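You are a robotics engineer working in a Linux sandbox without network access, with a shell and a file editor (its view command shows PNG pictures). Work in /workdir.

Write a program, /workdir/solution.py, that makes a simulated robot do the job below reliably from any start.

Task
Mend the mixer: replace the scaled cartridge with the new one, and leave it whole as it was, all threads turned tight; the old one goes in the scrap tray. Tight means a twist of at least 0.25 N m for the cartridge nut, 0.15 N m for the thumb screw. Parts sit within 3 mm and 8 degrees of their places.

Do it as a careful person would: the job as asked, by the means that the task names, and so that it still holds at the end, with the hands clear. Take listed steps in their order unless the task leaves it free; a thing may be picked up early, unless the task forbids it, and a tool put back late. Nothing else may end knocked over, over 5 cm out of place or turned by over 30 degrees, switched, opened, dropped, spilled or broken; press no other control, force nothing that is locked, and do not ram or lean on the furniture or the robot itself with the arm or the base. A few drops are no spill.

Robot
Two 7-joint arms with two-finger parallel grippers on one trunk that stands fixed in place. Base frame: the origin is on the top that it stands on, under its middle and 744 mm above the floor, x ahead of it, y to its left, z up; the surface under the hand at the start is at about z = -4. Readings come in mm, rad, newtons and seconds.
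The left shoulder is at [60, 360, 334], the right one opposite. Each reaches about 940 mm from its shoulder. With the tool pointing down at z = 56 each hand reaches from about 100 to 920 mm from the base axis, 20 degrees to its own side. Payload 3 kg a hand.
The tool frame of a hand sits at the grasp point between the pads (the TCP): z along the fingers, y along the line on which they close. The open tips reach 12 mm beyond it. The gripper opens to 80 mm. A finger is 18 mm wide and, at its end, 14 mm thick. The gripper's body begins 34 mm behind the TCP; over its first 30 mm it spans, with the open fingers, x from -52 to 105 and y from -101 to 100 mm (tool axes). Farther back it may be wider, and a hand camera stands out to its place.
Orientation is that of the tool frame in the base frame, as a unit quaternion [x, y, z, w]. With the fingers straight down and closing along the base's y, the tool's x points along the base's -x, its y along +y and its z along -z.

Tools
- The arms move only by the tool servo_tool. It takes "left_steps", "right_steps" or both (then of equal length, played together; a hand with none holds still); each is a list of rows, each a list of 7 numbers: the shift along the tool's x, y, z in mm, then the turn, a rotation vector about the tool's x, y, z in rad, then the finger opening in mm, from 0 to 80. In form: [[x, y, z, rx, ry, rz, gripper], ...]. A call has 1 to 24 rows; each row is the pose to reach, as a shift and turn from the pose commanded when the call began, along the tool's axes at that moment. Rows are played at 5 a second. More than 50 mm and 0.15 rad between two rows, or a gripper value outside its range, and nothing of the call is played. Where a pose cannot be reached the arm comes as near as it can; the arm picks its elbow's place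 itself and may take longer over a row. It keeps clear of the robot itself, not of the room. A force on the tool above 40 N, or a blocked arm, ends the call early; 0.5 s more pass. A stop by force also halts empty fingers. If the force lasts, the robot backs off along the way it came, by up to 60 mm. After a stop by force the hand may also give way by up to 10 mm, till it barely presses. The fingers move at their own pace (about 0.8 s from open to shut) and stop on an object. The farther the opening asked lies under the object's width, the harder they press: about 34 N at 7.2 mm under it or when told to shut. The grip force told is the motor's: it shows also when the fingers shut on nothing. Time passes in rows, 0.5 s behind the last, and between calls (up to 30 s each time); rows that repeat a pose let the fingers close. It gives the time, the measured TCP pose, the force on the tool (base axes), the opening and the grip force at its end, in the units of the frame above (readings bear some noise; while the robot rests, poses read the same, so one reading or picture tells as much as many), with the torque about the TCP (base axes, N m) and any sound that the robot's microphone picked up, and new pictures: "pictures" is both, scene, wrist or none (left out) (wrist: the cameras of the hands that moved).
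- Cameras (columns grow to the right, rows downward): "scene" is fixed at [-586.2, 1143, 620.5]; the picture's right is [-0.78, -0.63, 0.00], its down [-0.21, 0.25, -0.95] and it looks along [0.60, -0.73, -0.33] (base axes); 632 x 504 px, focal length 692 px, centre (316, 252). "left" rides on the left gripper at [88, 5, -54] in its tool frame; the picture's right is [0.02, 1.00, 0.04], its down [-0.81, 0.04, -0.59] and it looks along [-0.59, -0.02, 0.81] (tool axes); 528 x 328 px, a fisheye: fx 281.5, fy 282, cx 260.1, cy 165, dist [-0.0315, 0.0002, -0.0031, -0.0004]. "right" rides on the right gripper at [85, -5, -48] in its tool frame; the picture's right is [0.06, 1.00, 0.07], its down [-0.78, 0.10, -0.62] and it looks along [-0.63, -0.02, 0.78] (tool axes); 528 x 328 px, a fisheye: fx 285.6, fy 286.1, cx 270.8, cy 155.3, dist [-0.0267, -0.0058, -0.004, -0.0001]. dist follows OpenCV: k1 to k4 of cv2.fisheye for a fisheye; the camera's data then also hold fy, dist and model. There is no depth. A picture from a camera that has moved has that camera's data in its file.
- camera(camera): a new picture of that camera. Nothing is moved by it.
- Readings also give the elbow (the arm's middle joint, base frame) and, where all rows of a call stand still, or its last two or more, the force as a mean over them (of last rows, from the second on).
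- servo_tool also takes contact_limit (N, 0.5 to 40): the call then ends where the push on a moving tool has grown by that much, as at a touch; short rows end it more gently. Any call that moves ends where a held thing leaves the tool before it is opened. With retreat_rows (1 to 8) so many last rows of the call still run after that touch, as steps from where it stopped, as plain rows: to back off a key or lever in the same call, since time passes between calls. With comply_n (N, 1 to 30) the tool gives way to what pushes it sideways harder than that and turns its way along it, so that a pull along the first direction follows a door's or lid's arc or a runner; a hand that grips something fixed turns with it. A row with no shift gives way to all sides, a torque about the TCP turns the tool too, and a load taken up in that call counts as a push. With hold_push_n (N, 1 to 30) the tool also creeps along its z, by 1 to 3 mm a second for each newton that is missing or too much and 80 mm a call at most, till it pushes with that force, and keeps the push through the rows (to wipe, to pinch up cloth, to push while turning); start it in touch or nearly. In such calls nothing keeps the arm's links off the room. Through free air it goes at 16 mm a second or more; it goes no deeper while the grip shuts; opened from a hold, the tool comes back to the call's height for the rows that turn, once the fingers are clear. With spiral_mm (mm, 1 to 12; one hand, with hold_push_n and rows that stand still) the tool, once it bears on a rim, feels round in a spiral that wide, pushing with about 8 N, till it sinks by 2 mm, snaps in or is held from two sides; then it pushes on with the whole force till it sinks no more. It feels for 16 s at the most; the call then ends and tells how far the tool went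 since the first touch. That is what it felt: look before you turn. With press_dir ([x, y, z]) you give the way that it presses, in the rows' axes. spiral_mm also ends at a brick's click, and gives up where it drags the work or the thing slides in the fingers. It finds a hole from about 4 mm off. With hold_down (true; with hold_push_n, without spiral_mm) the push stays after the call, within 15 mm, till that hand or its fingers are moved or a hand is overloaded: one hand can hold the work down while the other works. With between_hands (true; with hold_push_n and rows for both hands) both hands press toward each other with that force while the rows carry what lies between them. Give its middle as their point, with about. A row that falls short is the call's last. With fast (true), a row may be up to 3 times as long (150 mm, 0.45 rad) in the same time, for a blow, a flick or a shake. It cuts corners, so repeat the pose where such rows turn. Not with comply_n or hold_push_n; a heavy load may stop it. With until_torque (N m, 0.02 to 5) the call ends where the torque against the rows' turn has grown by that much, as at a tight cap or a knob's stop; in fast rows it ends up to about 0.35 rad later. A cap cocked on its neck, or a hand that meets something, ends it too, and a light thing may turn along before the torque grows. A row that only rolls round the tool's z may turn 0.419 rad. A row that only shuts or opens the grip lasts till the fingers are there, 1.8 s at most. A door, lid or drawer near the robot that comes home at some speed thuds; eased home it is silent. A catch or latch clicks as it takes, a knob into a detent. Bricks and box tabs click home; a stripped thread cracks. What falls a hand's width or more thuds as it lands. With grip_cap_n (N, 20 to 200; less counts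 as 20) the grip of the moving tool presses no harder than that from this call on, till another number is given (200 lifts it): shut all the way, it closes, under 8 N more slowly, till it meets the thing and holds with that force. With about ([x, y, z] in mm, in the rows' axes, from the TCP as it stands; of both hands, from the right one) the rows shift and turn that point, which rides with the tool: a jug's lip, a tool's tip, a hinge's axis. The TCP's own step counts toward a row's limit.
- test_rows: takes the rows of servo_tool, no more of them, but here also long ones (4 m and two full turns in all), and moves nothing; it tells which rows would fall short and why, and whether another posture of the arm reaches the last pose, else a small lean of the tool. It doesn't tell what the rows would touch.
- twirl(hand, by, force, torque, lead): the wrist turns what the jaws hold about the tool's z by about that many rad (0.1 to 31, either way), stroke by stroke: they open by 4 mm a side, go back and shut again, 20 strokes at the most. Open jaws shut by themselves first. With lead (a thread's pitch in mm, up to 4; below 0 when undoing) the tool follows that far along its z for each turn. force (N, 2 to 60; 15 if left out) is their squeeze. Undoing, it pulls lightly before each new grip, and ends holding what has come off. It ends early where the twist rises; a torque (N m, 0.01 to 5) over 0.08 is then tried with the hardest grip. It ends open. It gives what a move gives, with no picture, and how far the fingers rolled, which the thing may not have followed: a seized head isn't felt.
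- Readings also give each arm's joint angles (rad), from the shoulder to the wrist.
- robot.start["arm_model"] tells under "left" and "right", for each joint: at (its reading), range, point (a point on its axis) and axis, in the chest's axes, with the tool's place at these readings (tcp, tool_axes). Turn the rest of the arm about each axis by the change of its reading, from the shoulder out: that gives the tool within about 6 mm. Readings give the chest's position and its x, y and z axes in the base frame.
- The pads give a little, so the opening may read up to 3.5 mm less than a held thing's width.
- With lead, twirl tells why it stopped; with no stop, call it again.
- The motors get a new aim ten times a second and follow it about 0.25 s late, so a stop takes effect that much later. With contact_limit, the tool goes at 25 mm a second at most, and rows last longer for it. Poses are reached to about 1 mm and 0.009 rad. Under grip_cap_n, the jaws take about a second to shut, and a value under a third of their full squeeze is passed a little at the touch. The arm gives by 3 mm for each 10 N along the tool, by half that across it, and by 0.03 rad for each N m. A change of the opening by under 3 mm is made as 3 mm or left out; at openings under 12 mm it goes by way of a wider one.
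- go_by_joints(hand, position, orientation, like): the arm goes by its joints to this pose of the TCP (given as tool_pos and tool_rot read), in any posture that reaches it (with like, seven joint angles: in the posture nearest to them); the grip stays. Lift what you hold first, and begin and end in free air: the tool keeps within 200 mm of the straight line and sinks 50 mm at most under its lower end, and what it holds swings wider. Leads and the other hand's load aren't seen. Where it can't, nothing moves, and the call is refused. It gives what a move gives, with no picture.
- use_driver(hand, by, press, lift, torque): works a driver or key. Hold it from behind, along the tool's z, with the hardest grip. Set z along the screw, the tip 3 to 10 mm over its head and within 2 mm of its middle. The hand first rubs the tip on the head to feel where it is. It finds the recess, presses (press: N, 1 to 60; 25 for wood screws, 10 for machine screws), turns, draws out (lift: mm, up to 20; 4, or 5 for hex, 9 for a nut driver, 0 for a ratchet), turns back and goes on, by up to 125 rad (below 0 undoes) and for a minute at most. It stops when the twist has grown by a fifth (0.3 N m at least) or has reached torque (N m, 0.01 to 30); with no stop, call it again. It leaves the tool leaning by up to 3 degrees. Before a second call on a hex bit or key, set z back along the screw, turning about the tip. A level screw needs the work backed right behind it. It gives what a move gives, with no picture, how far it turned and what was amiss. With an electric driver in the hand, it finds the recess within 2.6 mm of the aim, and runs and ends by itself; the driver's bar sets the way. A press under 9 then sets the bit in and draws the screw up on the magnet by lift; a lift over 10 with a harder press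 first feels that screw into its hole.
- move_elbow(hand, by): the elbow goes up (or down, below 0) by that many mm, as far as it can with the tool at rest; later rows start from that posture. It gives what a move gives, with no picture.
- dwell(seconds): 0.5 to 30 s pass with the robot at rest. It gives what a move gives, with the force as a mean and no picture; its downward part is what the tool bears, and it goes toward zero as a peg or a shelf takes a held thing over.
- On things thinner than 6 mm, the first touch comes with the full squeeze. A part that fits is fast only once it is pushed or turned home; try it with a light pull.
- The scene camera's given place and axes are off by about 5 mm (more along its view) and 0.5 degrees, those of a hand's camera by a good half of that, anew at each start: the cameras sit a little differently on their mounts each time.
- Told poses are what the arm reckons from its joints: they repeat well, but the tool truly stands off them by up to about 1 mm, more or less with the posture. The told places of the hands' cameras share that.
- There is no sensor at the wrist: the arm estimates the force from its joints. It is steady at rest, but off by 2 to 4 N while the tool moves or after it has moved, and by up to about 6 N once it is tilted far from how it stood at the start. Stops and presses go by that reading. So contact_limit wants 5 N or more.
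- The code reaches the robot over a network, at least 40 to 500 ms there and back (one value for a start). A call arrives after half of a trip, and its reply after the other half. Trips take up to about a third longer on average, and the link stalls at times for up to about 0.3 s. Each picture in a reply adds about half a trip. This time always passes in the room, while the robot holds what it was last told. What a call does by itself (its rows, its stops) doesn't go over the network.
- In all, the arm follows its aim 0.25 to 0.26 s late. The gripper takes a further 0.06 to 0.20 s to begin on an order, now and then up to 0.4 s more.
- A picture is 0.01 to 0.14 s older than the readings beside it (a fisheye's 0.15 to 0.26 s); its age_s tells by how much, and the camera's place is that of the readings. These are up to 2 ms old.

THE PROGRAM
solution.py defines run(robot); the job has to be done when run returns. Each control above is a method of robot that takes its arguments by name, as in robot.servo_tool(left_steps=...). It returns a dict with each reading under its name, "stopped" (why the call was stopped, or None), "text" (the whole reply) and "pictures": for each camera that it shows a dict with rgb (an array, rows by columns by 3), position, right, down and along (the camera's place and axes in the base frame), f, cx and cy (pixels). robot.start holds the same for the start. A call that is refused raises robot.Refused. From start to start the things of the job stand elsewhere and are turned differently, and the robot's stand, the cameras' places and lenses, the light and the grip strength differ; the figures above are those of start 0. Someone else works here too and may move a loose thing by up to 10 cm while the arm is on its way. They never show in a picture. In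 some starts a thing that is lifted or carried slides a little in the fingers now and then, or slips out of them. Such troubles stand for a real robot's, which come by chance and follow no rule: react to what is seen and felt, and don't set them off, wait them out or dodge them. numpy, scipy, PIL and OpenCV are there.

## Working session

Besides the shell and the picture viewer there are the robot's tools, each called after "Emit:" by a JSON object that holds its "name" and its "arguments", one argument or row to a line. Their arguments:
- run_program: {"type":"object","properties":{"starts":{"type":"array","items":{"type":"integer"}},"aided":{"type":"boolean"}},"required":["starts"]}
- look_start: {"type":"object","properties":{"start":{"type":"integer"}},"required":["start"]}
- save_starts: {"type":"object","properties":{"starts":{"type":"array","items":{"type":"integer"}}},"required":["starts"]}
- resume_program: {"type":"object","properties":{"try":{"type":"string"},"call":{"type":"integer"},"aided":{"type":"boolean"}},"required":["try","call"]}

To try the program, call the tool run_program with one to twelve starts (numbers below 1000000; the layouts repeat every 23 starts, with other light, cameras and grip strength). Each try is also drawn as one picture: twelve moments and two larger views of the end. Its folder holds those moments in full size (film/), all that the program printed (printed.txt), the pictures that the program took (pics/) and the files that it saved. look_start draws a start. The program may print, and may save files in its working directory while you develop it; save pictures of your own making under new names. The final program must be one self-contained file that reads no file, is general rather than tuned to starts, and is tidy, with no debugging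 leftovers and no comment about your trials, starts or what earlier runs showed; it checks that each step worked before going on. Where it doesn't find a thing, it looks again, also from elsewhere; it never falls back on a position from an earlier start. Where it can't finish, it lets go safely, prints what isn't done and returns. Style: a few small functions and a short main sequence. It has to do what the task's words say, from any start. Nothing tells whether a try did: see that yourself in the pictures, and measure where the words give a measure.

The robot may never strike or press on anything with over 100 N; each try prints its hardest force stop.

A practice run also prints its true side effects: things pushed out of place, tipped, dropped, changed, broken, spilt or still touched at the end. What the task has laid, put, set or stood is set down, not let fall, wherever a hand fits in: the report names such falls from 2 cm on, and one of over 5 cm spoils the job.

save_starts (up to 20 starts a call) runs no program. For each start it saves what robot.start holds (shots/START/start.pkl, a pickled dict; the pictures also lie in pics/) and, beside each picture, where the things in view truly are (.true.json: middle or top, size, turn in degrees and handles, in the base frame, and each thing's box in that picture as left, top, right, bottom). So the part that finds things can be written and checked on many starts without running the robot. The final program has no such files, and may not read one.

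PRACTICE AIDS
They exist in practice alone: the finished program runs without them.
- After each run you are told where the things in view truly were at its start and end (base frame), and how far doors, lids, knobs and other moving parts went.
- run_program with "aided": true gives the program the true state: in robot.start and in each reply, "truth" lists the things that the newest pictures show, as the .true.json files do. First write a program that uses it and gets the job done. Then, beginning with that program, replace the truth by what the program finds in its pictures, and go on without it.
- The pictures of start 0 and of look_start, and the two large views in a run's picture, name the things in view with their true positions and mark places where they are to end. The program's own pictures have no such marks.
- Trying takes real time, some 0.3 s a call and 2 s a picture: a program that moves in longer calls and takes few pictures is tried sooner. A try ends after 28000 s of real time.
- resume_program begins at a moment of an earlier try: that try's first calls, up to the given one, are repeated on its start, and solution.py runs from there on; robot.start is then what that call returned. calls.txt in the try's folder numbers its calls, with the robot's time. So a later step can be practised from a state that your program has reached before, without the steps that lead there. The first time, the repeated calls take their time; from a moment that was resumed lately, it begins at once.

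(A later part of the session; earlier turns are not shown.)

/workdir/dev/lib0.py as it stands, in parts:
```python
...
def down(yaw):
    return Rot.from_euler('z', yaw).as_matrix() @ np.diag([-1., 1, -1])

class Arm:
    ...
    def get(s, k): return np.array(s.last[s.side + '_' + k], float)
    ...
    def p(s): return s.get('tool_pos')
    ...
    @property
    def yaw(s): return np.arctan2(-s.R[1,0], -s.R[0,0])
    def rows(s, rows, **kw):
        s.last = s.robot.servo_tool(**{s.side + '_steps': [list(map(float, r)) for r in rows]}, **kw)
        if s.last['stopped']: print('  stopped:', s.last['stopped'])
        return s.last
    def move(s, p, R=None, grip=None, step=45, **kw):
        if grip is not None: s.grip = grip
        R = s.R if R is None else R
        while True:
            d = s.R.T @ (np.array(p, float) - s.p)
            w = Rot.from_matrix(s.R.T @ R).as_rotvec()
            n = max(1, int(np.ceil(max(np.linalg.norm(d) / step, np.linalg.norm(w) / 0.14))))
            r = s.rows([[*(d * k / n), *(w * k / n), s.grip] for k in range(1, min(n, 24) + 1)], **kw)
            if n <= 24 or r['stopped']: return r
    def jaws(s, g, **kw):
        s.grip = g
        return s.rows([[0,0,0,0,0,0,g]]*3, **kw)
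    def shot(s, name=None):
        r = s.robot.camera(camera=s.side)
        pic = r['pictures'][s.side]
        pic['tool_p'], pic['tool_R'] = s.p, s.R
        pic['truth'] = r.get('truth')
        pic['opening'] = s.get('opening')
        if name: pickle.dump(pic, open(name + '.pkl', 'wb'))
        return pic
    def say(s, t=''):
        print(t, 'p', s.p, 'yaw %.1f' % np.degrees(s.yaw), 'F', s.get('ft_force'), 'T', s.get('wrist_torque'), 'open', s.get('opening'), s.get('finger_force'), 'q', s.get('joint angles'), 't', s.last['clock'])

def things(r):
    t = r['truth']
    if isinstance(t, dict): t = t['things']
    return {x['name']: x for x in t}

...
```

View /workdir/dev/m1.png

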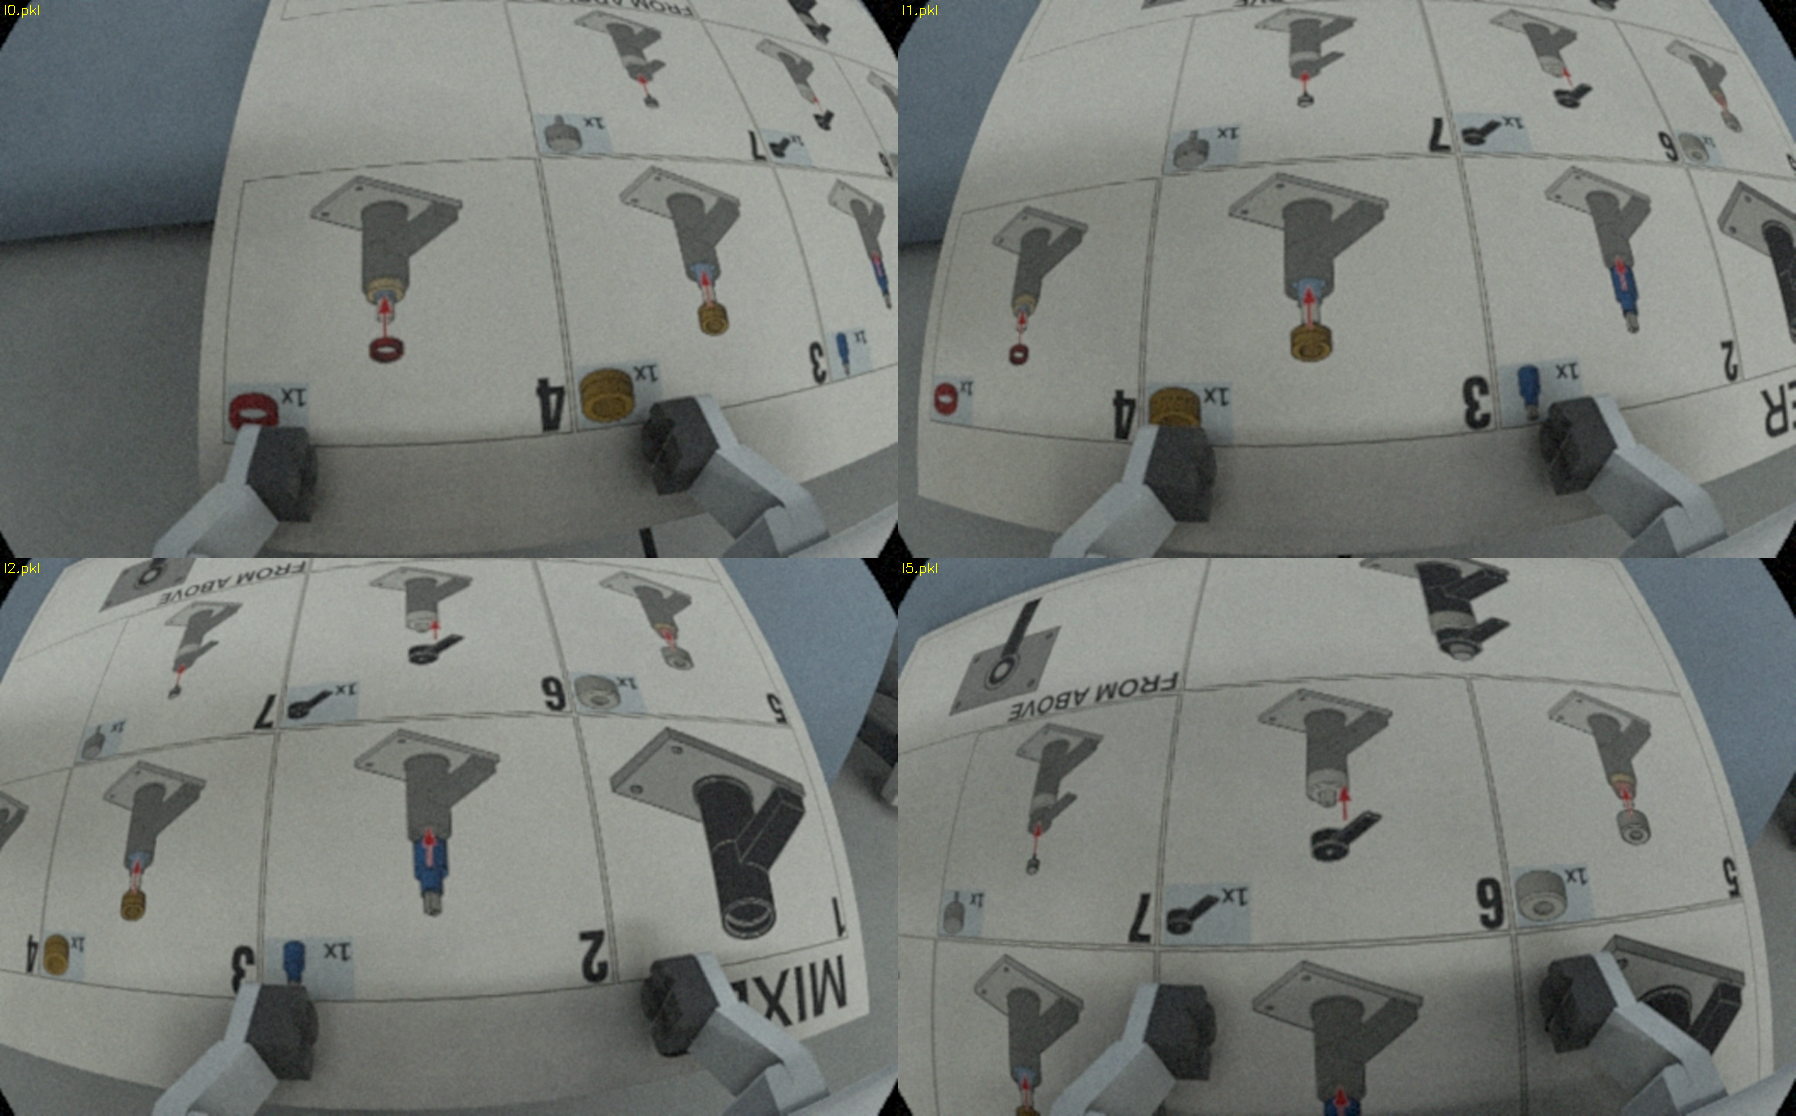

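View /workdir/dev/m.png

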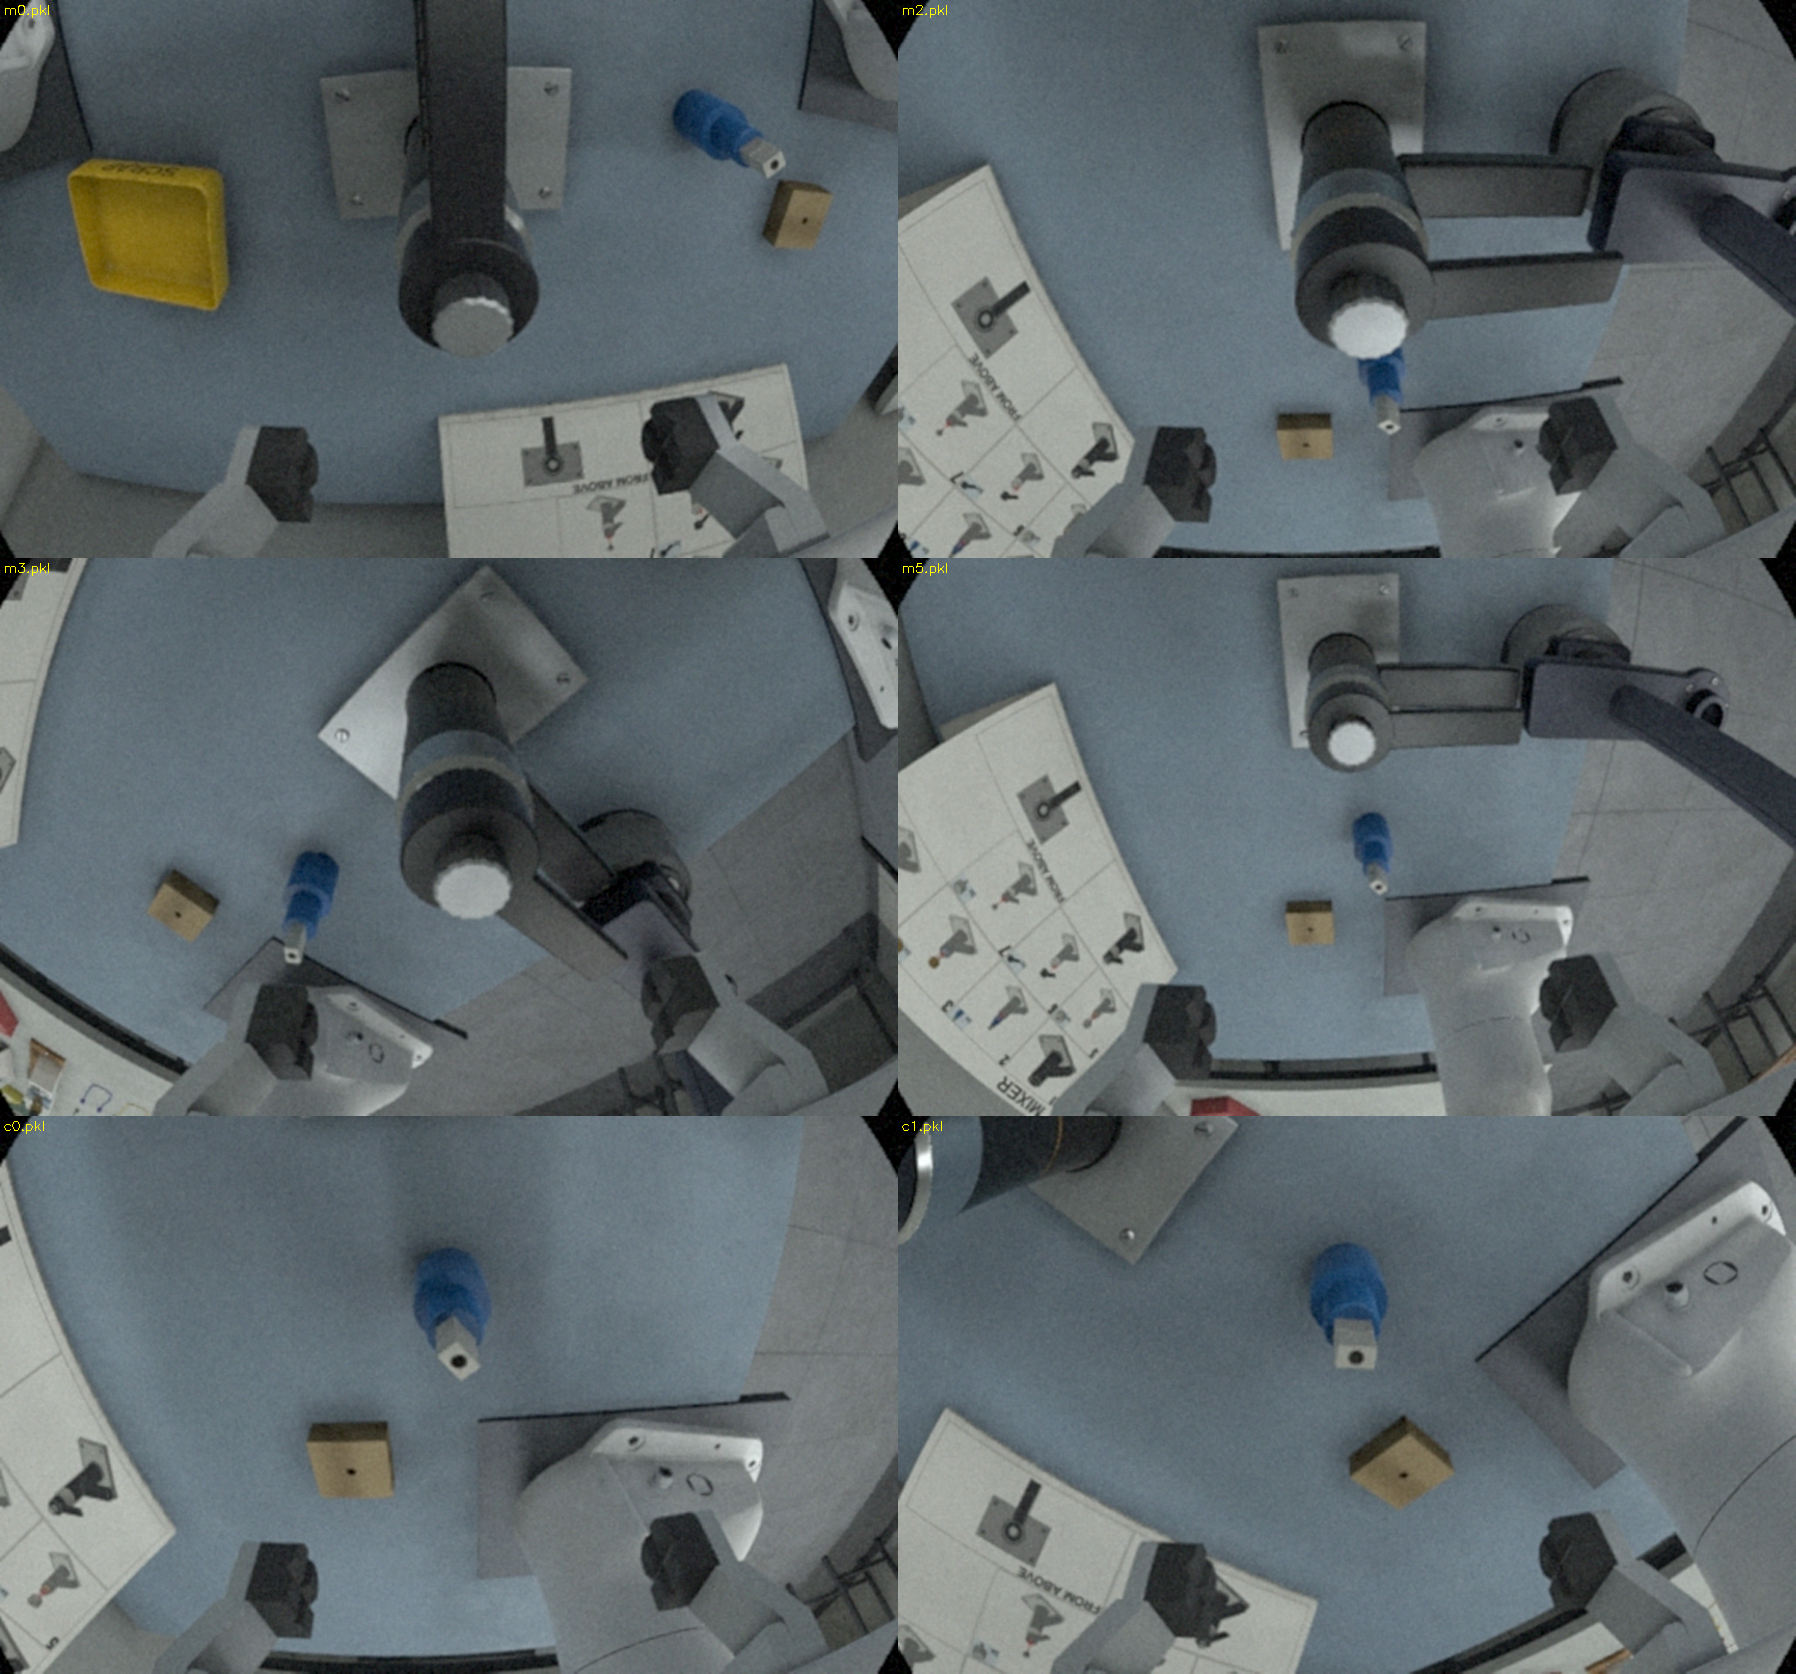

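```bash
cd /workdir; cat >> dev/lib0.py <<'E'
def tr(a, name=None, only=None):
    pic = a.shot(name)
    for t in pic['truth'] or []:
        if t['name'] not in ('leaflet','scrap','scrap tray') and (only is None or any(o in t['name'] for o in only)): print('     ', {k:v for k,v in t.items() if k!='box'})
    return {t['name']: t for t in pic['truth'] or []}
def extra(r):
    return [l for l in r['text'].split('\n') if not l.startswith(('left_','right_','chest','clock'))]
E
cat > dev/e2.py <<'E'
def run(robot):
    a = Arm(robot, 'right'); l = Arm(robot,'left')
    T = things(robot.start)
    l.move([350, 700, 450])
    S = np.array(T['thumb screw']['centre']); top = T['thumb screw']['foot_top_z'][1]
    a.move([S[0],S[1],300], down(1.57))
    a.move([S[0],S[1],top+30], down(1.57), grip=40)
    a.move([S[0],S[1],top+1], down(1.57)); a.move([S[0],S[1],top+1], down(1.57)); a.say()
    tr(a,'s0')
    for k in range(6):
        a.last = robot.twirl(hand='right', by=-6.28, force=30, lead=-1.0)
        print(a.last['stopped'], extra(a.last), [k for k in a.last if not k.startswith(('left','right'))]); a.say()
        tr(a, 's%d' % (k+1), ['thumb','handle'])
        if a.get('finger_force') > 3: break
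E
cat dev/lib0.py dev/e2.py > solution.py
```

```text
(no output)
```

Emit:
{"name": "run_program", "arguments": {
  "starts": [10],
  "aided": true
}}

```text
start 10: the program ran to its end; ended at 141 s after 14 calls; force stops 0; side effects: mt screw is still touched; picture: runs/005_start10/film.png
truly, at the start (base frame, mm): new cartridge middle [172.0, 165.0, 41.0], turned 127.0 degrees; mixer handle middle [156.0, -1.0, 146.0], turned -91.0 degrees; tap shroud middle [191.0, -2.0, 123.0], turned -91.0 degrees; thumb screw middle [191.0, -2.0, 158.0], turned -139.0 degrees; scrap top [227.0, -224.0, 0.0], turned -105.0 degrees; leaflet middle [532.0, 179.0, 121.0], turned -87.0 degrees
truly, at the end (base frame, mm): new cartridge middle [172.0, 165.0, 41.0], turned 127.0 degrees; mixer handle middle [155.0, -1.0, 146.0], turned -91.0 degrees; tap shroud middle [191.0, -2.0, 123.0], turned -91.0 degrees; thumb screw middle [191.0, -2.0, 166.0], turned -146.0 degrees; scrap top [227.0, -224.0, 0.0], turned -105.0 degrees; scrap tray middle [227.0, -224.0, 10.0], turned -105.0 degrees; screw rest middle [244.0, 284.0, 6.0], turned -92.0 degrees; leaflet middle [532.0, 179.0, 121.0], turned -87.0 degrees
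[-4.0, 17.0]}
None ['fingers rolled: -6.283', 'strokes: 4'] ['stopped', 'text', 'clock', 'chest position', 'chest axes', 'fingers rolled', 'strokes', 'truth', 'pictures']
 p [190.6  -2.2 172.9] yaw 89.5 F [-0.3  0.1  0.1] T [-0.01  0.14  0.21] open 34.6 0.2 q [ 0.749 -0.223  0.506  2.768  0.201  0.588 -0.485] t 46.2
      {'name': 'mixer handle', 'centre': [156.0, -1.0, 146.0], 'size': [44.0, 113.0, 21.0], 'yaw': -91.0, 'tilt': 3, 'foot_top_z': [134.0, 159.0]}
      {'name': 'thumb screw', 'centre': [191.0, -2.0, 159.0], 'size': [23.0, 23.0, 27.0], 'yaw': -139.0, 'tilt': 0, 'foot_top_z': [145.0, 172.0]}
None ['fingers rolled: -6.283', 'strokes: 4'] ['stopped', 'text', 'clock', 'chest position', 'chest axes', 'fingers rolled', 'strokes', 'truth', 'pictures']
 p [190.7  -1.8 173.4] yaw 89.5 F [-0.1  0.  -2.2] T [0.06 0.01 0.14] open 34.6 0.0 q [ 0.761 -0.22   0.492  2.765  0.201  0.595 -0.489] t 81.9
      {'name': 'mixer handle', 'centre': [156.0, -1.0, 146.0], 'size': [44.0, 113.0, 21.0], 'yaw': -91.0, 'tilt': 3, 'foot_top_z': [134.0, 159.0]}
      {'name': 'thumb screw', 'centre': [191.0, -2.0, 160.0], 'size': [23.0, 23.0, 27.0], 'yaw': -138.0, 'tilt': 0, 'foot_top_z': [146.0, 173.0]}
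None ['fingers rolled: -6.283', 'strokes: 4'] ['stopped', 'text', 'clock', 'chest position', 'chest axes', 'fingers rolled', 'strokes', 'truth', 'pictures']
 p [190.8  -1.8 174.2] yaw 89.9 F [-0.3  1.2 -0.8] T [-0.25  0.04  0.16] open 34.6 0.0 q [ 0.773 -0.22   0.475  2.763  0.209  0.6   -0.504] t 117.6
      {'name': 'mixer handle', 'centre': [156.0, -1.0, 146.0], 'size': [44.0, 113.0, 21.0], 'yaw': -91.0, 'tilt': 3, 'foot_top_z': [134.0, 159.0]}
      {'name': 'thumb screw', 'centre': [191.0, -2.0, 160.0], 'size': [23.0, 23.0, 27.0], 'yaw': -137.0, 'tilt': 0, 'foot_top_z': [147.0, 174.0]}
it has come off its thread and is still held ['fingers rolled: -6.109', 'strokes: 3', 'stopped: it has come off its thread and is still held'] ['stopped', 'text', 'clock', 'chest position', 'chest axes', 'fingers rolled', 'strokes', 'truth', 'pictures']
 p [190.9  -2.8 179.7] yaw -99.8 F [ 0.4  0.8 -0.9] T [-0.09  0.09  0.08] open 21.3 29.9 q [ 1.131 -0.218  0.094  2.766  0.051  0.606 -3.362] t 140.0
      {'name': 'mixer handle', 'centre': [155.0, -1.0, 146.0], 'size': [44.0, 113.0, 21.0], 'yaw': -91.0, 'tilt': 4, 'foot_top_z': [132.0, 160.0]}
      {'name': 'thumb screw', 'centre': [191.0, -2.0, 166.0], 'size': [23.0, 23.0, 27.0], 'yaw': -146.0, 'tilt': 2, 'foot_top_z': [152.0, 180.0]}
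```

```bash
cd /workdir; cat runs/005_start10/calls.txt; cat > dev/e3.py <<'E'
def put(a, xy, zlow, yaw, g):
    a.move([xy[0],xy[1],230], down(yaw))
    a.move([xy[0],xy[1],zlow+12], down(yaw))
    a.move([xy[0],xy[1],zlow-10], down(yaw), step=1.5, contact_limit=6); a.say('put')
    a.jaws(g)
    a.move([xy[0],xy[1],zlow+50], down(yaw))
def run(robot):
    a = Arm(robot, 'right')
    tr(a,'a0')
    a.move(a.p+[0,0,40]); tr(a,'a1')
    a.move([191,-2,230], down(0)); a.move([191,-2,230], down(1.57)); tr(a,'a2')
    a.move([244,284,230], down(1.57)); a.say()
    a.move([244,284,55], down(1.57)); a.say(); T = tr(a,'a3')
    d = np.array(T['screw rest']['centre'])-T['thumb screw']['centre']
    xy = a.p[:2]+d[:2]
    a.move([*xy, 50], down(1.57)); tr(a,'a4')
    a.move([*xy, 25], down(1.57), step=1.5, contact_limit=6); a.say()
    a.jaws(40); a.move([*xy,80], down(1.57), grip=80); tr(a,'a5')
    a.move([*xy,230], down(1.57))
    a.move([191,-2,230], down(1.57)); a.move([191,-2,200], down(1.57)); tr(a,'b0')
    a.move([191,-2,200], down(0)); tr(a,'b1')
    a.move([191,-2,152], down(0)); a.move([191,-2,152], down(0)); a.jaws(0, grip_cap_n=40); a.say(); tr(a,'b2')
    for z in (155,160,170,210):
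        a.move([191,-2,z], down(0), step=3); a.say()
    tr(a,'b3')
    put(a,[400,-100],14,0,70); tr(a,'b4')
    a.move([400,-100,230]); a.move([191,-2,230], down(1.57)); a.move([191,-2,190], down(1.57)); tr(a,'c0')
E
cat dev/lib0.py dev/e3.py > solution.py
```

```text
1 4.0 s servo_tool
2 7.3 s servo_tool
3 8.6 s servo_tool
4 9.5 s servo_tool
5 10.5 s servo_tool
6 10.7 s camera
7 46.2 s twirl
8 46.4 s camera
9 81.9 s twirl
10 82.2 s camera
11 117.6 s twirl
12 117.9 s camera
13 140.0 s twirl
14 140.3 s camera
```

Emit:
{"name": "resume_program", "arguments": {
  "try": "runs/005_start10",
  "call": 14,
  "aided": true
}}

```text
start 10: the program ran to its end; ended at 299 s after 126 calls; force stops 2, the hardest at 55 N; side effects: mt lever is still touched; picture: runs/006_start10/film.png
truly, at the start (base frame, mm): new cartridge middle [172.0, 165.0, 41.0], turned 127.0 degrees; mixer handle middle [156.0, -1.0, 146.0], turned -91.0 degrees; tap shroud middle [191.0, -2.0, 123.0], turned -91.0 degrees; thumb screw middle [191.0, -2.0, 158.0], turned -139.0 degrees; scrap top [227.0, -224.0, 0.0], turned -105.0 degrees; leaflet middle [532.0, 179.0, 121.0], turned -87.0 degrees
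truly, at the end (base frame, mm): new cartridge middle [172.0, 165.0, 41.0], turned 127.0 degrees; mixer handle middle [155.0, -2.0, 146.0], turned -91.0 degrees; tap shroud middle [191.0, -2.0, 123.0], turned -91.0 degrees; thumb screw middle [86.0, 11.0, 9.0], turned -43.0 degrees; scrap top [227.0, -224.0, 0.0], turned -105.0 degrees; screw rest middle [244.0, 284.0, 6.0], turned -92.0 degrees; leaflet middle [532.0, 179.0, 121.0], turned -87.0 degrees; scrap tray middle [227.0, -224.0, 10.0], turned -105.0 degrees
re': [191.0, -2.0, 123.0], 'size': [49.0, 49.0, 25.0], 'yaw': -91.0, 'tilt': 0, 'foot_top_z': [110.0, 135.0]}
      {'name': 'thumb screw', 'centre': [86.0, 11.0, 9.0], 'size': [23.0, 23.0, 27.0], 'yaw': -43.0, 'tilt': 180, 'foot_top_z': [-4.0, 23.0]}
      {'name': 'screw rest', 'centre': [244.0, 284.0, 6.0], 'size': [52.0, 52.0, 21.0], 'yaw': -92.0, 'tilt': 0, 'foot_top_z': [-4.0, 17.0]}
  stopped: stopped in row 5 (right hand): the force on the tool changed by as much as was asked; the commanded pose now lies on the row's line, as far along as the tool got
put p [229.7  39.3 145.8] yaw -23.7 F [-2.4 -0.8  1.6] T [-0.23 -0.12  0.18] open 0.0 23.5 q [ 2.634 -0.904 -1.588  2.644 -1.595  0.923 -3.644] t 292.0
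  stopped: stopped in row 1 (right hand): the force on the tool passed its limit at 55 N (the readings are from after the stop); the commanded pose is now the measured one
  stopped: stopped in row 2 (right hand): the force on the tool passed its limit at 49 N (the readings are from after the stop); the commanded pose is now the measured one
      {'name': 'new cartridge', 'centre': [172.0, 165.0, 41.0], 'size': [36.0, 36.0, 90.0], 'yaw': 127.0, 'tilt': 0, 'foot_top_z': [-4.0, 85.0]}
      {'name': 'mixer handle', 'centre': [155.0, -2.0, 146.0], 'size': [44.0, 113.0, 21.0], 'yaw': -91.0, 'tilt': 4, 'foot_top_z': [131.0, 160.0]}
      {'name': 'tap shroud', 'centre': [191.0, -2.0, 123.0], 'size': [49.0, 49.0, 25.0], 'yaw': -91.0, 'tilt': 0, 'foot_top_z': [110.0, 135.0]}
      {'name': 'thumb screw', 'centre': [86.0, 11.0, 9.0], 'size': [23.0, 23.0, 27.0], 'yaw': -43.0, 'tilt': 180, 'foot_top_z': [-4.0, 23.0]}
      {'name': 'screw rest', 'centre': [244.0, 284.0, 6.0], 'size': [52.0, 52.0, 21.0], 'yaw': -92.0, 'tilt': 0, 'foot_top_z': [-4.0, 17.0]}
      {'name': 'new cartridge', 'centre': [172.0, 165.0, 41.0], 'size': [36.0, 36.0, 90.0], 'yaw': 127.0, 'tilt': 0, 'foot_top_z': [-4.0, 85.0]}
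      {'name': 'mixer handle', 'centre': [155.0, -2.0, 146.0], 'size': [44.0, 113.0, 21.0], 'yaw': -91.0, 'tilt': 4, 'foot_top_z': [131.0, 161.0]}
      {'name': 'tap shroud', 'centre': [191.0, -2.0, 123.0], 'size': [49.0, 49.0, 25.0], 'yaw': -91.0, 'tilt': 0, 'foot_top_z': [110.0, 135.0]}
      {'name': 'thumb screw', 'centre': [86.0, 11.0, 9.0], 'size': [23.0, 23.0, 27.0], 'yaw': -43.0, 'tilt': 180, 'foot_top_z': [-4.0, 23.0]}
      {'name': 'screw rest', 'centre': [244.0, 284.0, 6.0], 'size': [52.0, 52.0, 21.0], 'yaw': -92.0, 'tilt': 0, 'foot_top_z': [-4.0, 17.0]}
```

```bash
cd /workdir; grep -v "^      {" runs/006_start10/printed.txt | cut -c1-220 | head -40; head -40 runs/006_start10/calls.txt | tail -28
```

```text
 p [188.7  -0.3 227. ] yaw -26.1 F [-0.7 -0.6 -0.5] T [ 0.14 -0.06  0.18] open 21.3 29.9 q [ 2.724 -1.712 -1.265  2.594 -1.382  1.861 -3.644] t 147.4
 p [187.    1.1 226.6] yaw -26.2 F [-0.8  0.  -1. ] T [0.06 0.02 0.13] open 21.3 29.8 q [ 2.737 -1.723 -1.265  2.592 -1.388  1.869 -3.637] t 148.4
  stopped: stopped in row 5 (right hand): the force on the tool changed by as much as was asked; the commanded pose now lies on the row's line, as far along as the tool got
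 p [162.6  72.4 143.1] yaw -15.4 F [-2.1  0.5 -0.1] T [-0.25 -0.14  0.01] open 21.3 29.5 q [ 2.852 -1.196 -1.583  2.601 -1.679  1.22  -3.653] t 235.2
 p [163.7  72.9 145. ] yaw -14.3 F [-1.7 -0.7  2.1] T [-0.1  0.   0.1] open 0.0 23.4 q [ 2.857 -0.84  -1.613  2.606 -1.553  0.899 -3.649] t 247.3
 p [169.7  63.7 146.9] yaw -15.4 F [-1.3  1.1 -1.2] T [-0.15 -0.03  0.22] open 0.0 23.1 q [ 2.803 -0.88  -1.587  2.632 -1.585  0.929 -3.639] t 255.6
 p [170.6  63.8 148.1] yaw -15.2 F [-0.9 -0.3 -1. ] T [-0.04  0.04  0.1 ] open 0.0 23.7 q [ 2.798 -0.929 -1.581  2.632 -1.604  0.974 -3.644] t 256.7
 p [173.7  63.7 149.9] yaw -15.8 F [ 0.8 -0.2 -0.1] T [-0.14  0.18  0.2 ] open 0.0 23.3 q [ 2.791 -0.927 -1.574  2.63  -1.595  0.974 -3.646] t 259.0
 p [189.7  53.6 166.3] yaw -20.9 F [-1.5 -0.2  1.1] T [-0.24 -0.03  0.04] open 0.0 23.3 q [ 2.709 -1.077 -1.504  2.641 -1.574  1.126 -3.644] t 277.3
  stopped: stopped in row 5 (right hand): the force on the tool changed by as much as was asked; the commanded pose now lies on the row's line, as far along as the tool got
put p [229.7  39.3 145.8] yaw -23.7 F [-2.4 -0.8  1.6] T [-0.23 -0.12  0.18] open 0.0 23.5 q [ 2.634 -0.904 -1.588  2.644 -1.595  0.923 -3.644] t 292.0
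  stopped: stopped in row 1 (right hand): the force on the tool passed its limit at 55 N (the readings are from after the stop); the commanded pose is now the measured one
  stopped: stopped in row 2 (right hand): the force on the tool passed its limit at 49 N (the readings are from after the stop); the commanded pose is now the measured one
13 140.0 s twirl
14 140.3 s camera
15 140.7 s camera
16 141.7 s servo_tool
17 141.9 s camera
18 145.2 s servo_tool
19 146.1 s servo_tool
20 146.3 s camera
21 147.4 s servo_tool
22 148.4 s servo_tool
23 148.6 s camera
24 149.7 s servo_tool
25 149.9 s camera
26 151.6 s servo_tool
27 153.2 s servo_tool
28 154.5 s servo_tool
29 155.8 s servo_tool
30 157.2 s servo_tool
31 158.5 s servo_tool
32 159.9 s servo_tool
33 161.6 s servo_tool
34 163.0 s servo_tool
35 164.4 s servo_tool
36 165.7 s servo_tool
37 167.1 s servo_tool
38 168.4 s servo_tool
39 169.7 s servo_tool
40 171.1 s servo_tool
```

```bash
cd /workdir; python3 - <<'E'
s=open('dev/lib0.py').read()
s=s.replace("    def yaw(s): return np.arctan2(-s.R[1,0], -s.R[0,0])","""    def yaw(s):
        y = np.arctan2(-s.R[0,1], s.R[1,1]); g = 1.0 - s.get('joint angles')[6]
        return g + (y - g + np.pi) % (2*np.pi) - np.pi""")
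a=s.index("    def move("); b=s.index("    def jaws(")
s=s[:a]+'''    def move(s, p, yaw=None, grip=None, step=45, tilt=(0,0,0), **kw):
        if grip is not None: s.grip = grip
        yaw = s.yaw if yaw is None else yaw
        for _ in range(4):
            R0, y0 = s.R, s.yaw
            t0 = Rot.from_matrix(down(y0).T @ R0).as_rotvec(); dt = np.array(tilt) - t0
            d = R0.T @ (np.array(p, float) - s.p)
            n = max(1, int(np.ceil(max(np.linalg.norm(d) / step, (abs(yaw-y0) + np.linalg.norm(dt)) / 0.145))))
            rows = []
            for k in range(1, min(n, 24) + 1):
                f = k / n
                R = down(y0 + f*(yaw-y0)) @ Rot.from_rotvec(t0 + f*dt).as_matrix()
                rows.append([*(d*f), *Rot.from_matrix(R0.T @ R).as_rotvec(), s.grip])
            r = s.rows(rows, **kw)
            if n <= 24 or r['stopped']: break
        if not r['stopped'] and np.linalg.norm(s.p - p) > 15: s.say('SHORT'); raise SystemError(str(extra(r)))
        return r
'''+s[b:]
s=s.replace("{k:v for k,v in t.items() if k!='box'})","t['name'], t.get('centre'), t['size'], 'yaw', t['yaw'], 'tilt', t.get('tilt'), t.get('foot_top_z'), t.get('handles',''))")
s=s.replace("print('  stopped:', s.last['stopped'])","print('  stopped:', s.last['stopped'][:110])")
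open('dev/lib0.py','w').write(s)
import re
s=open('dev/e3.py').read()
s=re.sub(r'down\(([^)]*)\)',r'\1',s)
s=s.replace("a.move([191,-2,230], 0); ","")
open('dev/e3.py','w').write(s)
E
cat dev/lib0.py dev/e3.py > solution.py
```

```text
(no output)
```

Emit:
{"name": "resume_program", "arguments": {
  "try": "runs/005_start10",
  "call": 14,
  "aided": true
}}

```text
start 10: the program crashed; ended at 158 s after 11 calls; force stops 0; side effects: mt screw is still touched; picture: runs/007_start10/film.png
truly, at the start (base frame, mm): new cartridge middle [172.0, 165.0, 41.0], turned 127.0 degrees; mixer handle middle [156.0, -1.0, 146.0], turned -91.0 degrees; tap shroud middle [191.0, -2.0, 123.0], turned -91.0 degrees; thumb screw middle [191.0, -2.0, 158.0], turned -139.0 degrees; scrap top [227.0, -224.0, 0.0], turned -105.0 degrees; leaflet middle [532.0, 179.0, 121.0], turned -87.0 degrees
truly, at the end (base frame, mm): new cartridge middle [172.0, 165.0, 41.0], turned 127.0 degrees; mixer handle middle [155.0, -2.0, 146.0], turned -91.0 degrees; tap shroud middle [191.0, -2.0, 123.0], turned -91.0 degrees; thumb screw middle [244.0, 283.0, 29.0], turned 44.0 degrees; scrap top [227.0, -224.0, 0.0], turned -105.0 degrees; screw rest middle [244.0, 284.0, 6.0], turned -92.0 degrees; leaflet middle [532.0, 179.0, 121.0], turned -87.0 degrees
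5.0] 
      thumb screw [190.0, -3.0, 207.0] [23.0, 23.0, 27.0] yaw -146.0 tilt 2 [193.0, 221.0] 
      screw rest [244.0, 284.0, 6.0] [52.0, 52.0, 21.0] yaw -92.0 tilt 0 [-4.0, 17.0] 
      new cartridge [172.0, 165.0, 41.0] [36.0, 36.0, 90.0] yaw 127.0 tilt 0 [-4.0, 85.0] 
      mixer handle [155.0, -2.0, 146.0] [44.0, 113.0, 21.0] yaw -91.0 tilt 4 [132.0, 160.0] 
      tap shroud [191.0, -2.0, 123.0] [49.0, 49.0, 25.0] yaw -91.0 tilt 0 [110.0, 135.0] 
      thumb screw [192.0, -2.0, 216.0] [23.0, 23.0, 27.0] yaw 44.0 tilt 2 [202.0, 230.0] 
      screw rest [244.0, 284.0, 6.0] [52.0, 52.0, 21.0] yaw -92.0 tilt 0 [-4.0, 17.0] 
 p [244.4 284.5 230.8] yaw 89.7 F [-0.2 -1.  -0.6] T [0.07 0.1  0.12] open 21.3 30.1 q [ 0.775  0.55   0.613  1.676 -0.356  1.03  -0.061] t 149.6
 p [244.4 284.   55.2] yaw 90.2 F [-0.6 -1.4  1.1] T [0.22 0.07 0.09] open 21.3 29.9 q [ 0.585  1.016  0.845  1.649 -0.92   0.922  0.216] t 152.0
      new cartridge [172.0, 165.0, 41.0] [36.0, 36.0, 90.0] yaw 127.0 tilt 0 [-4.0, 85.0] 
      thumb screw [245.0, 284.0, 42.0] [23.0, 23.0, 27.0] yaw 44.0 tilt 1 [28.0, 56.0] 
      screw rest [244.0, 284.0, 6.0] [52.0, 52.0, 21.0] yaw -92.0 tilt 0 [-4.0, 17.0] 
      new cartridge [172.0, 165.0, 41.0] [36.0, 36.0, 90.0] yaw 127.0 tilt 0 [-4.0, 85.0] 
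      thumb screw [245.0, 284.0, 42.0] [23.0, 23.0, 27.0] yaw 44.0 tilt 1 [28.0, 56.0] 
      screw rest [244.0, 284.0, 6.0] [52.0, 52.0, 21.0] yaw -92.0 tilt 0 [-4.0, 17.0] 
SHORT p [243.7 283.1  42. ] yaw 90.2 F [-0.4  0.1 -1.5] T [-0.14 -0.02  0.19] open 21.3 30.0 q [ 0.309  1.721  1.511  1.609 -1.721  1.517  0.353] t 157.7
Traceback (most recent call last):
  File "solution.py", line 89, in run
    a.move([*xy, 25], 1.57, step=1.5, contact_limit=6); a.say()
    ~~~~~~^^^^^^^^^^^^^^^^^^^^^^^^^^^^^^^^^^^^^^^^^^^^
  File "solution.py", line 41, in move
    if not r['stopped'] and np.linalg.norm(s.p - p) > 15: s.say('SHORT'); raise SystemError(str(extra(r)))
                                                                          ^^^^^^^^^^^^^^^^^^^^^^^^^^^^^^^^
SystemError: ["right hand out of reach, approached as far as the arm can: row 11 (row 11: the arm would meet the robot's body; short by 3.0 mm and 0.0 rad)", "right joints allow a turn about the tool's z of: [0.0, -2.269]"]
```

```bash
cd /workdir; cat >> dev/lib0.py <<'E'
def put(a, xy, zlow, yaw, g):
    a.move([xy[0],xy[1],max(a.p[2],200)], yaw)
    a.move([xy[0],xy[1],zlow+8], yaw)
    a.move([xy[0],xy[1],zlow-10], yaw, step=1.5, contact_limit=6); a.say('put')
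    a.jaws(g)
    a.move([xy[0],xy[1],zlow+50], yaw)
E
cat > dev/e3.py <<'E'
def run(robot):
    a = Arm(robot, 'right')
    a.move([190.9,-2.3,176.5]); a.say(); tr(a,'a0',['thumb'])
    a.jaws(70); tr(a,'a1',['thumb'])
    a.move([191,-2,190], 1.57); tr(a,'a2',['thumb'])
    a.move([191,-2,190], 0); tr(a,'b1',['thumb'])
    a.move([191,-2,149], 0); a.move([191,-2,149], 0); a.jaws(0, grip_cap_n=40); a.say(); tr(a,'b2',['thumb','handle'])
    for z in (152,155,160,170):
        a.move([191,-2,z], 0, step=3); a.say(); tr(a,None,['thumb','handle'])
    a.move([191,-2,200], 0)
    tr(a,'b3')
    put(a,[400,-100],11,0,70); tr(a,'b4',['thumb','handle'])
    a.move([400,-100,50],1.57); tr(a,'b5',['thumb','handle'])
    a.move([400,-100,230]); a.move([191,-2,230], 1.57); a.move([191,-2,180], 1.57, grip=80); tr(a,'c0')
    a.move([191,-2,125], 1.57); a.move([191,-2,125], 1.57); a.jaws(0); a.say()
    for z in (127,130,135,145,170):
        a.move([191,-2,z], 1.57, step=3); a.say(); T=tr(a,None,['shroud'])
    tr(a,'c1')
E
cat dev/lib0.py dev/e3.py > solution.py
```

```text
(no output)
```

Emit:
{"name": "resume_program", "arguments": {
  "try": "runs/005_start10",
  "call": 14,
  "aided": true
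}}

```text
start 10: the program ran to its end; ended at 199 s after 48 calls; force stops 0; side effects: mt dome is still touched; picture: runs/008_start10/film.png
truly, at the start (base frame, mm): new cartridge middle [172.0, 165.0, 41.0], turned 127.0 degrees; mixer handle middle [156.0, -1.0, 146.0], turned -91.0 degrees; tap shroud middle [191.0, -2.0, 123.0], turned -91.0 degrees; thumb screw middle [191.0, -2.0, 158.0], turned -139.0 degrees; scrap top [227.0, -224.0, 0.0], turned -105.0 degrees; leaflet middle [532.0, 179.0, 121.0], turned -87.0 degrees
truly, at the end (base frame, mm): new cartridge middle [172.0, 165.0, 41.0], turned 127.0 degrees; limiter ring middle [191.0, -2.0, 126.0], turned -91.0 degrees; mixer handle middle [365.0, -100.0, 6.0], turned -91.0 degrees; cartridge nut middle [191.0, -2.0, 112.0], turned -91.0 degrees; tap shroud middle [191.0, -2.0, 169.0], turned -91.0 degrees; thumb screw middle [401.0, -101.0, 16.0], turned -145.0 degrees; scaled cartridge middle [191.0, -2.0, 107.0], turned -91.0 degrees; scrap tray middle [227.0, -224.0, 10.0], turned -105.0 degrees; screw rest middle [244.0, 284.0, 6.0], turned -92.0 degrees; leaflet middle [532.0, 179.0, 121.0], turned -87.0 degrees
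5.0, -100.0, 6.0] [44.0, 113.0, 21.0] yaw -91.0 tilt 0 [-4.0, 17.0] 
      tap shroud [191.0, -2.0, 123.0] [49.0, 49.0, 25.0] yaw -91.0 tilt 0 [110.0, 135.0] 
      thumb screw [401.0, -101.0, 16.0] [23.0, 23.0, 27.0] yaw -145.0 tilt 0 [2.0, 29.0] 
      scaled cartridge [191.0, -2.0, 107.0] [36.0, 36.0, 90.0] yaw -91.0 tilt 0 [62.0, 152.0] 
      screw rest [244.0, 284.0, 6.0] [52.0, 52.0, 21.0] yaw -92.0 tilt 0 [-4.0, 17.0] 
 p [190.7  -2.3 124.6] yaw 90.2 F [-2.6  0.3 -1.6] T [-0.16 -0.25  0.37] open 48.6 30.3 q [-0.183 -0.387  1.557  2.735  0.798  0.562 -0.918] t 189.1
 p [190.7  -2.  126.9] yaw 89.7 F [-0.8 -0.1 -1. ] T [ 0.   -0.04  0.09] open 48.6 30.4 q [-0.162 -0.401  1.543  2.737  0.801  0.565 -0.904] t 190.0
      tap shroud [191.0, -2.0, 125.0] [49.0, 49.0, 25.0] yaw -92.0 tilt 1 [112.0, 138.0] 
 p [191.1  -2.  130.3] yaw 90.3 F [-1.2 -1.4 -1.8] T [ 0.15 -0.02  0.09] open 48.6 29.9 q [-0.143 -0.401  1.513  2.735  0.792  0.583 -0.915] t 191.5
      tap shroud [191.0, -2.0, 129.0] [49.0, 49.0, 25.0] yaw -91.0 tilt 0 [116.0, 141.0] 
 p [191.3  -1.7 135. ] yaw 89.7 F [ 0.3 -0.8 -1.4] T [0.08 0.12 0.07] open 48.6 30.3 q [-0.108 -0.422  1.482  2.735  0.796  0.597 -0.902] t 193.1
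      tap shroud [191.0, -2.0, 133.0] [49.0, 49.0, 25.0] yaw -92.0 tilt 1 [121.0, 146.0] 
 p [190.7  -1.9 144.9] yaw 89.8 F [-0.6 -0.2 -0.9] T [-0.02  0.02  0.05] open 49.0 29.9 q [-0.051 -0.445  1.41   2.733  0.791  0.644 -0.904] t 195.0
      tap shroud [191.0, -2.0, 143.0] [49.0, 49.0, 25.0] yaw -92.0 tilt 0 [131.0, 156.0] 
 p [191.   -2.3 170.6] yaw 90.2 F [-1.3  0.7 -0.9] T [-0.09 -0.18 -0.01] open 49.0 29.7 q [ 0.063 -0.52   1.272  2.726  0.78   0.745 -0.911] t 197.9
      tap shroud [191.0, -2.0, 169.0] [49.0, 49.0, 25.0] yaw -91.0 tilt 0 [156.0, 182.0] 
      new cartridge [172.0, 165.0, 41.0] [36.0, 36.0, 90.0] yaw 127.0 tilt 0 [-4.0, 85.0] 
      limiter ring [191.0, -2.0, 126.0] [34.0, 34.0, 9.0] yaw -91.0 tilt 0 [122.0, 131.0] 
      mixer handle [365.0, -100.0, 6.0] [44.0, 113.0, 21.0] yaw -91.0 tilt 0 [-4.0, 17.0] 
      cartridge nut [191.0, -2.0, 112.0] [40.0, 40.0, 20.0] yaw -91.0 tilt 0 [102.0, 122.0] 
      tap shroud [191.0, -2.0, 169.0] [49.0, 49.0, 25.0] yaw -91.0 tilt 0 [156.0, 181.0] 
      thumb screw [401.0, -101.0, 16.0] [23.0, 23.0, 27.0] yaw -145.0 tilt 0 [2.0, 29.0] 
      scaled cartridge [191.0, -2.0, 107.0] [36.0, 36.0, 90.0] yaw -91.0 tilt 0 [62.0, 152.0] 
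      screw rest [244.0, 284.0, 6.0] [52.0, 52.0, 21.0] yaw -92.0 tilt 0 [-4.0, 17.0]
```

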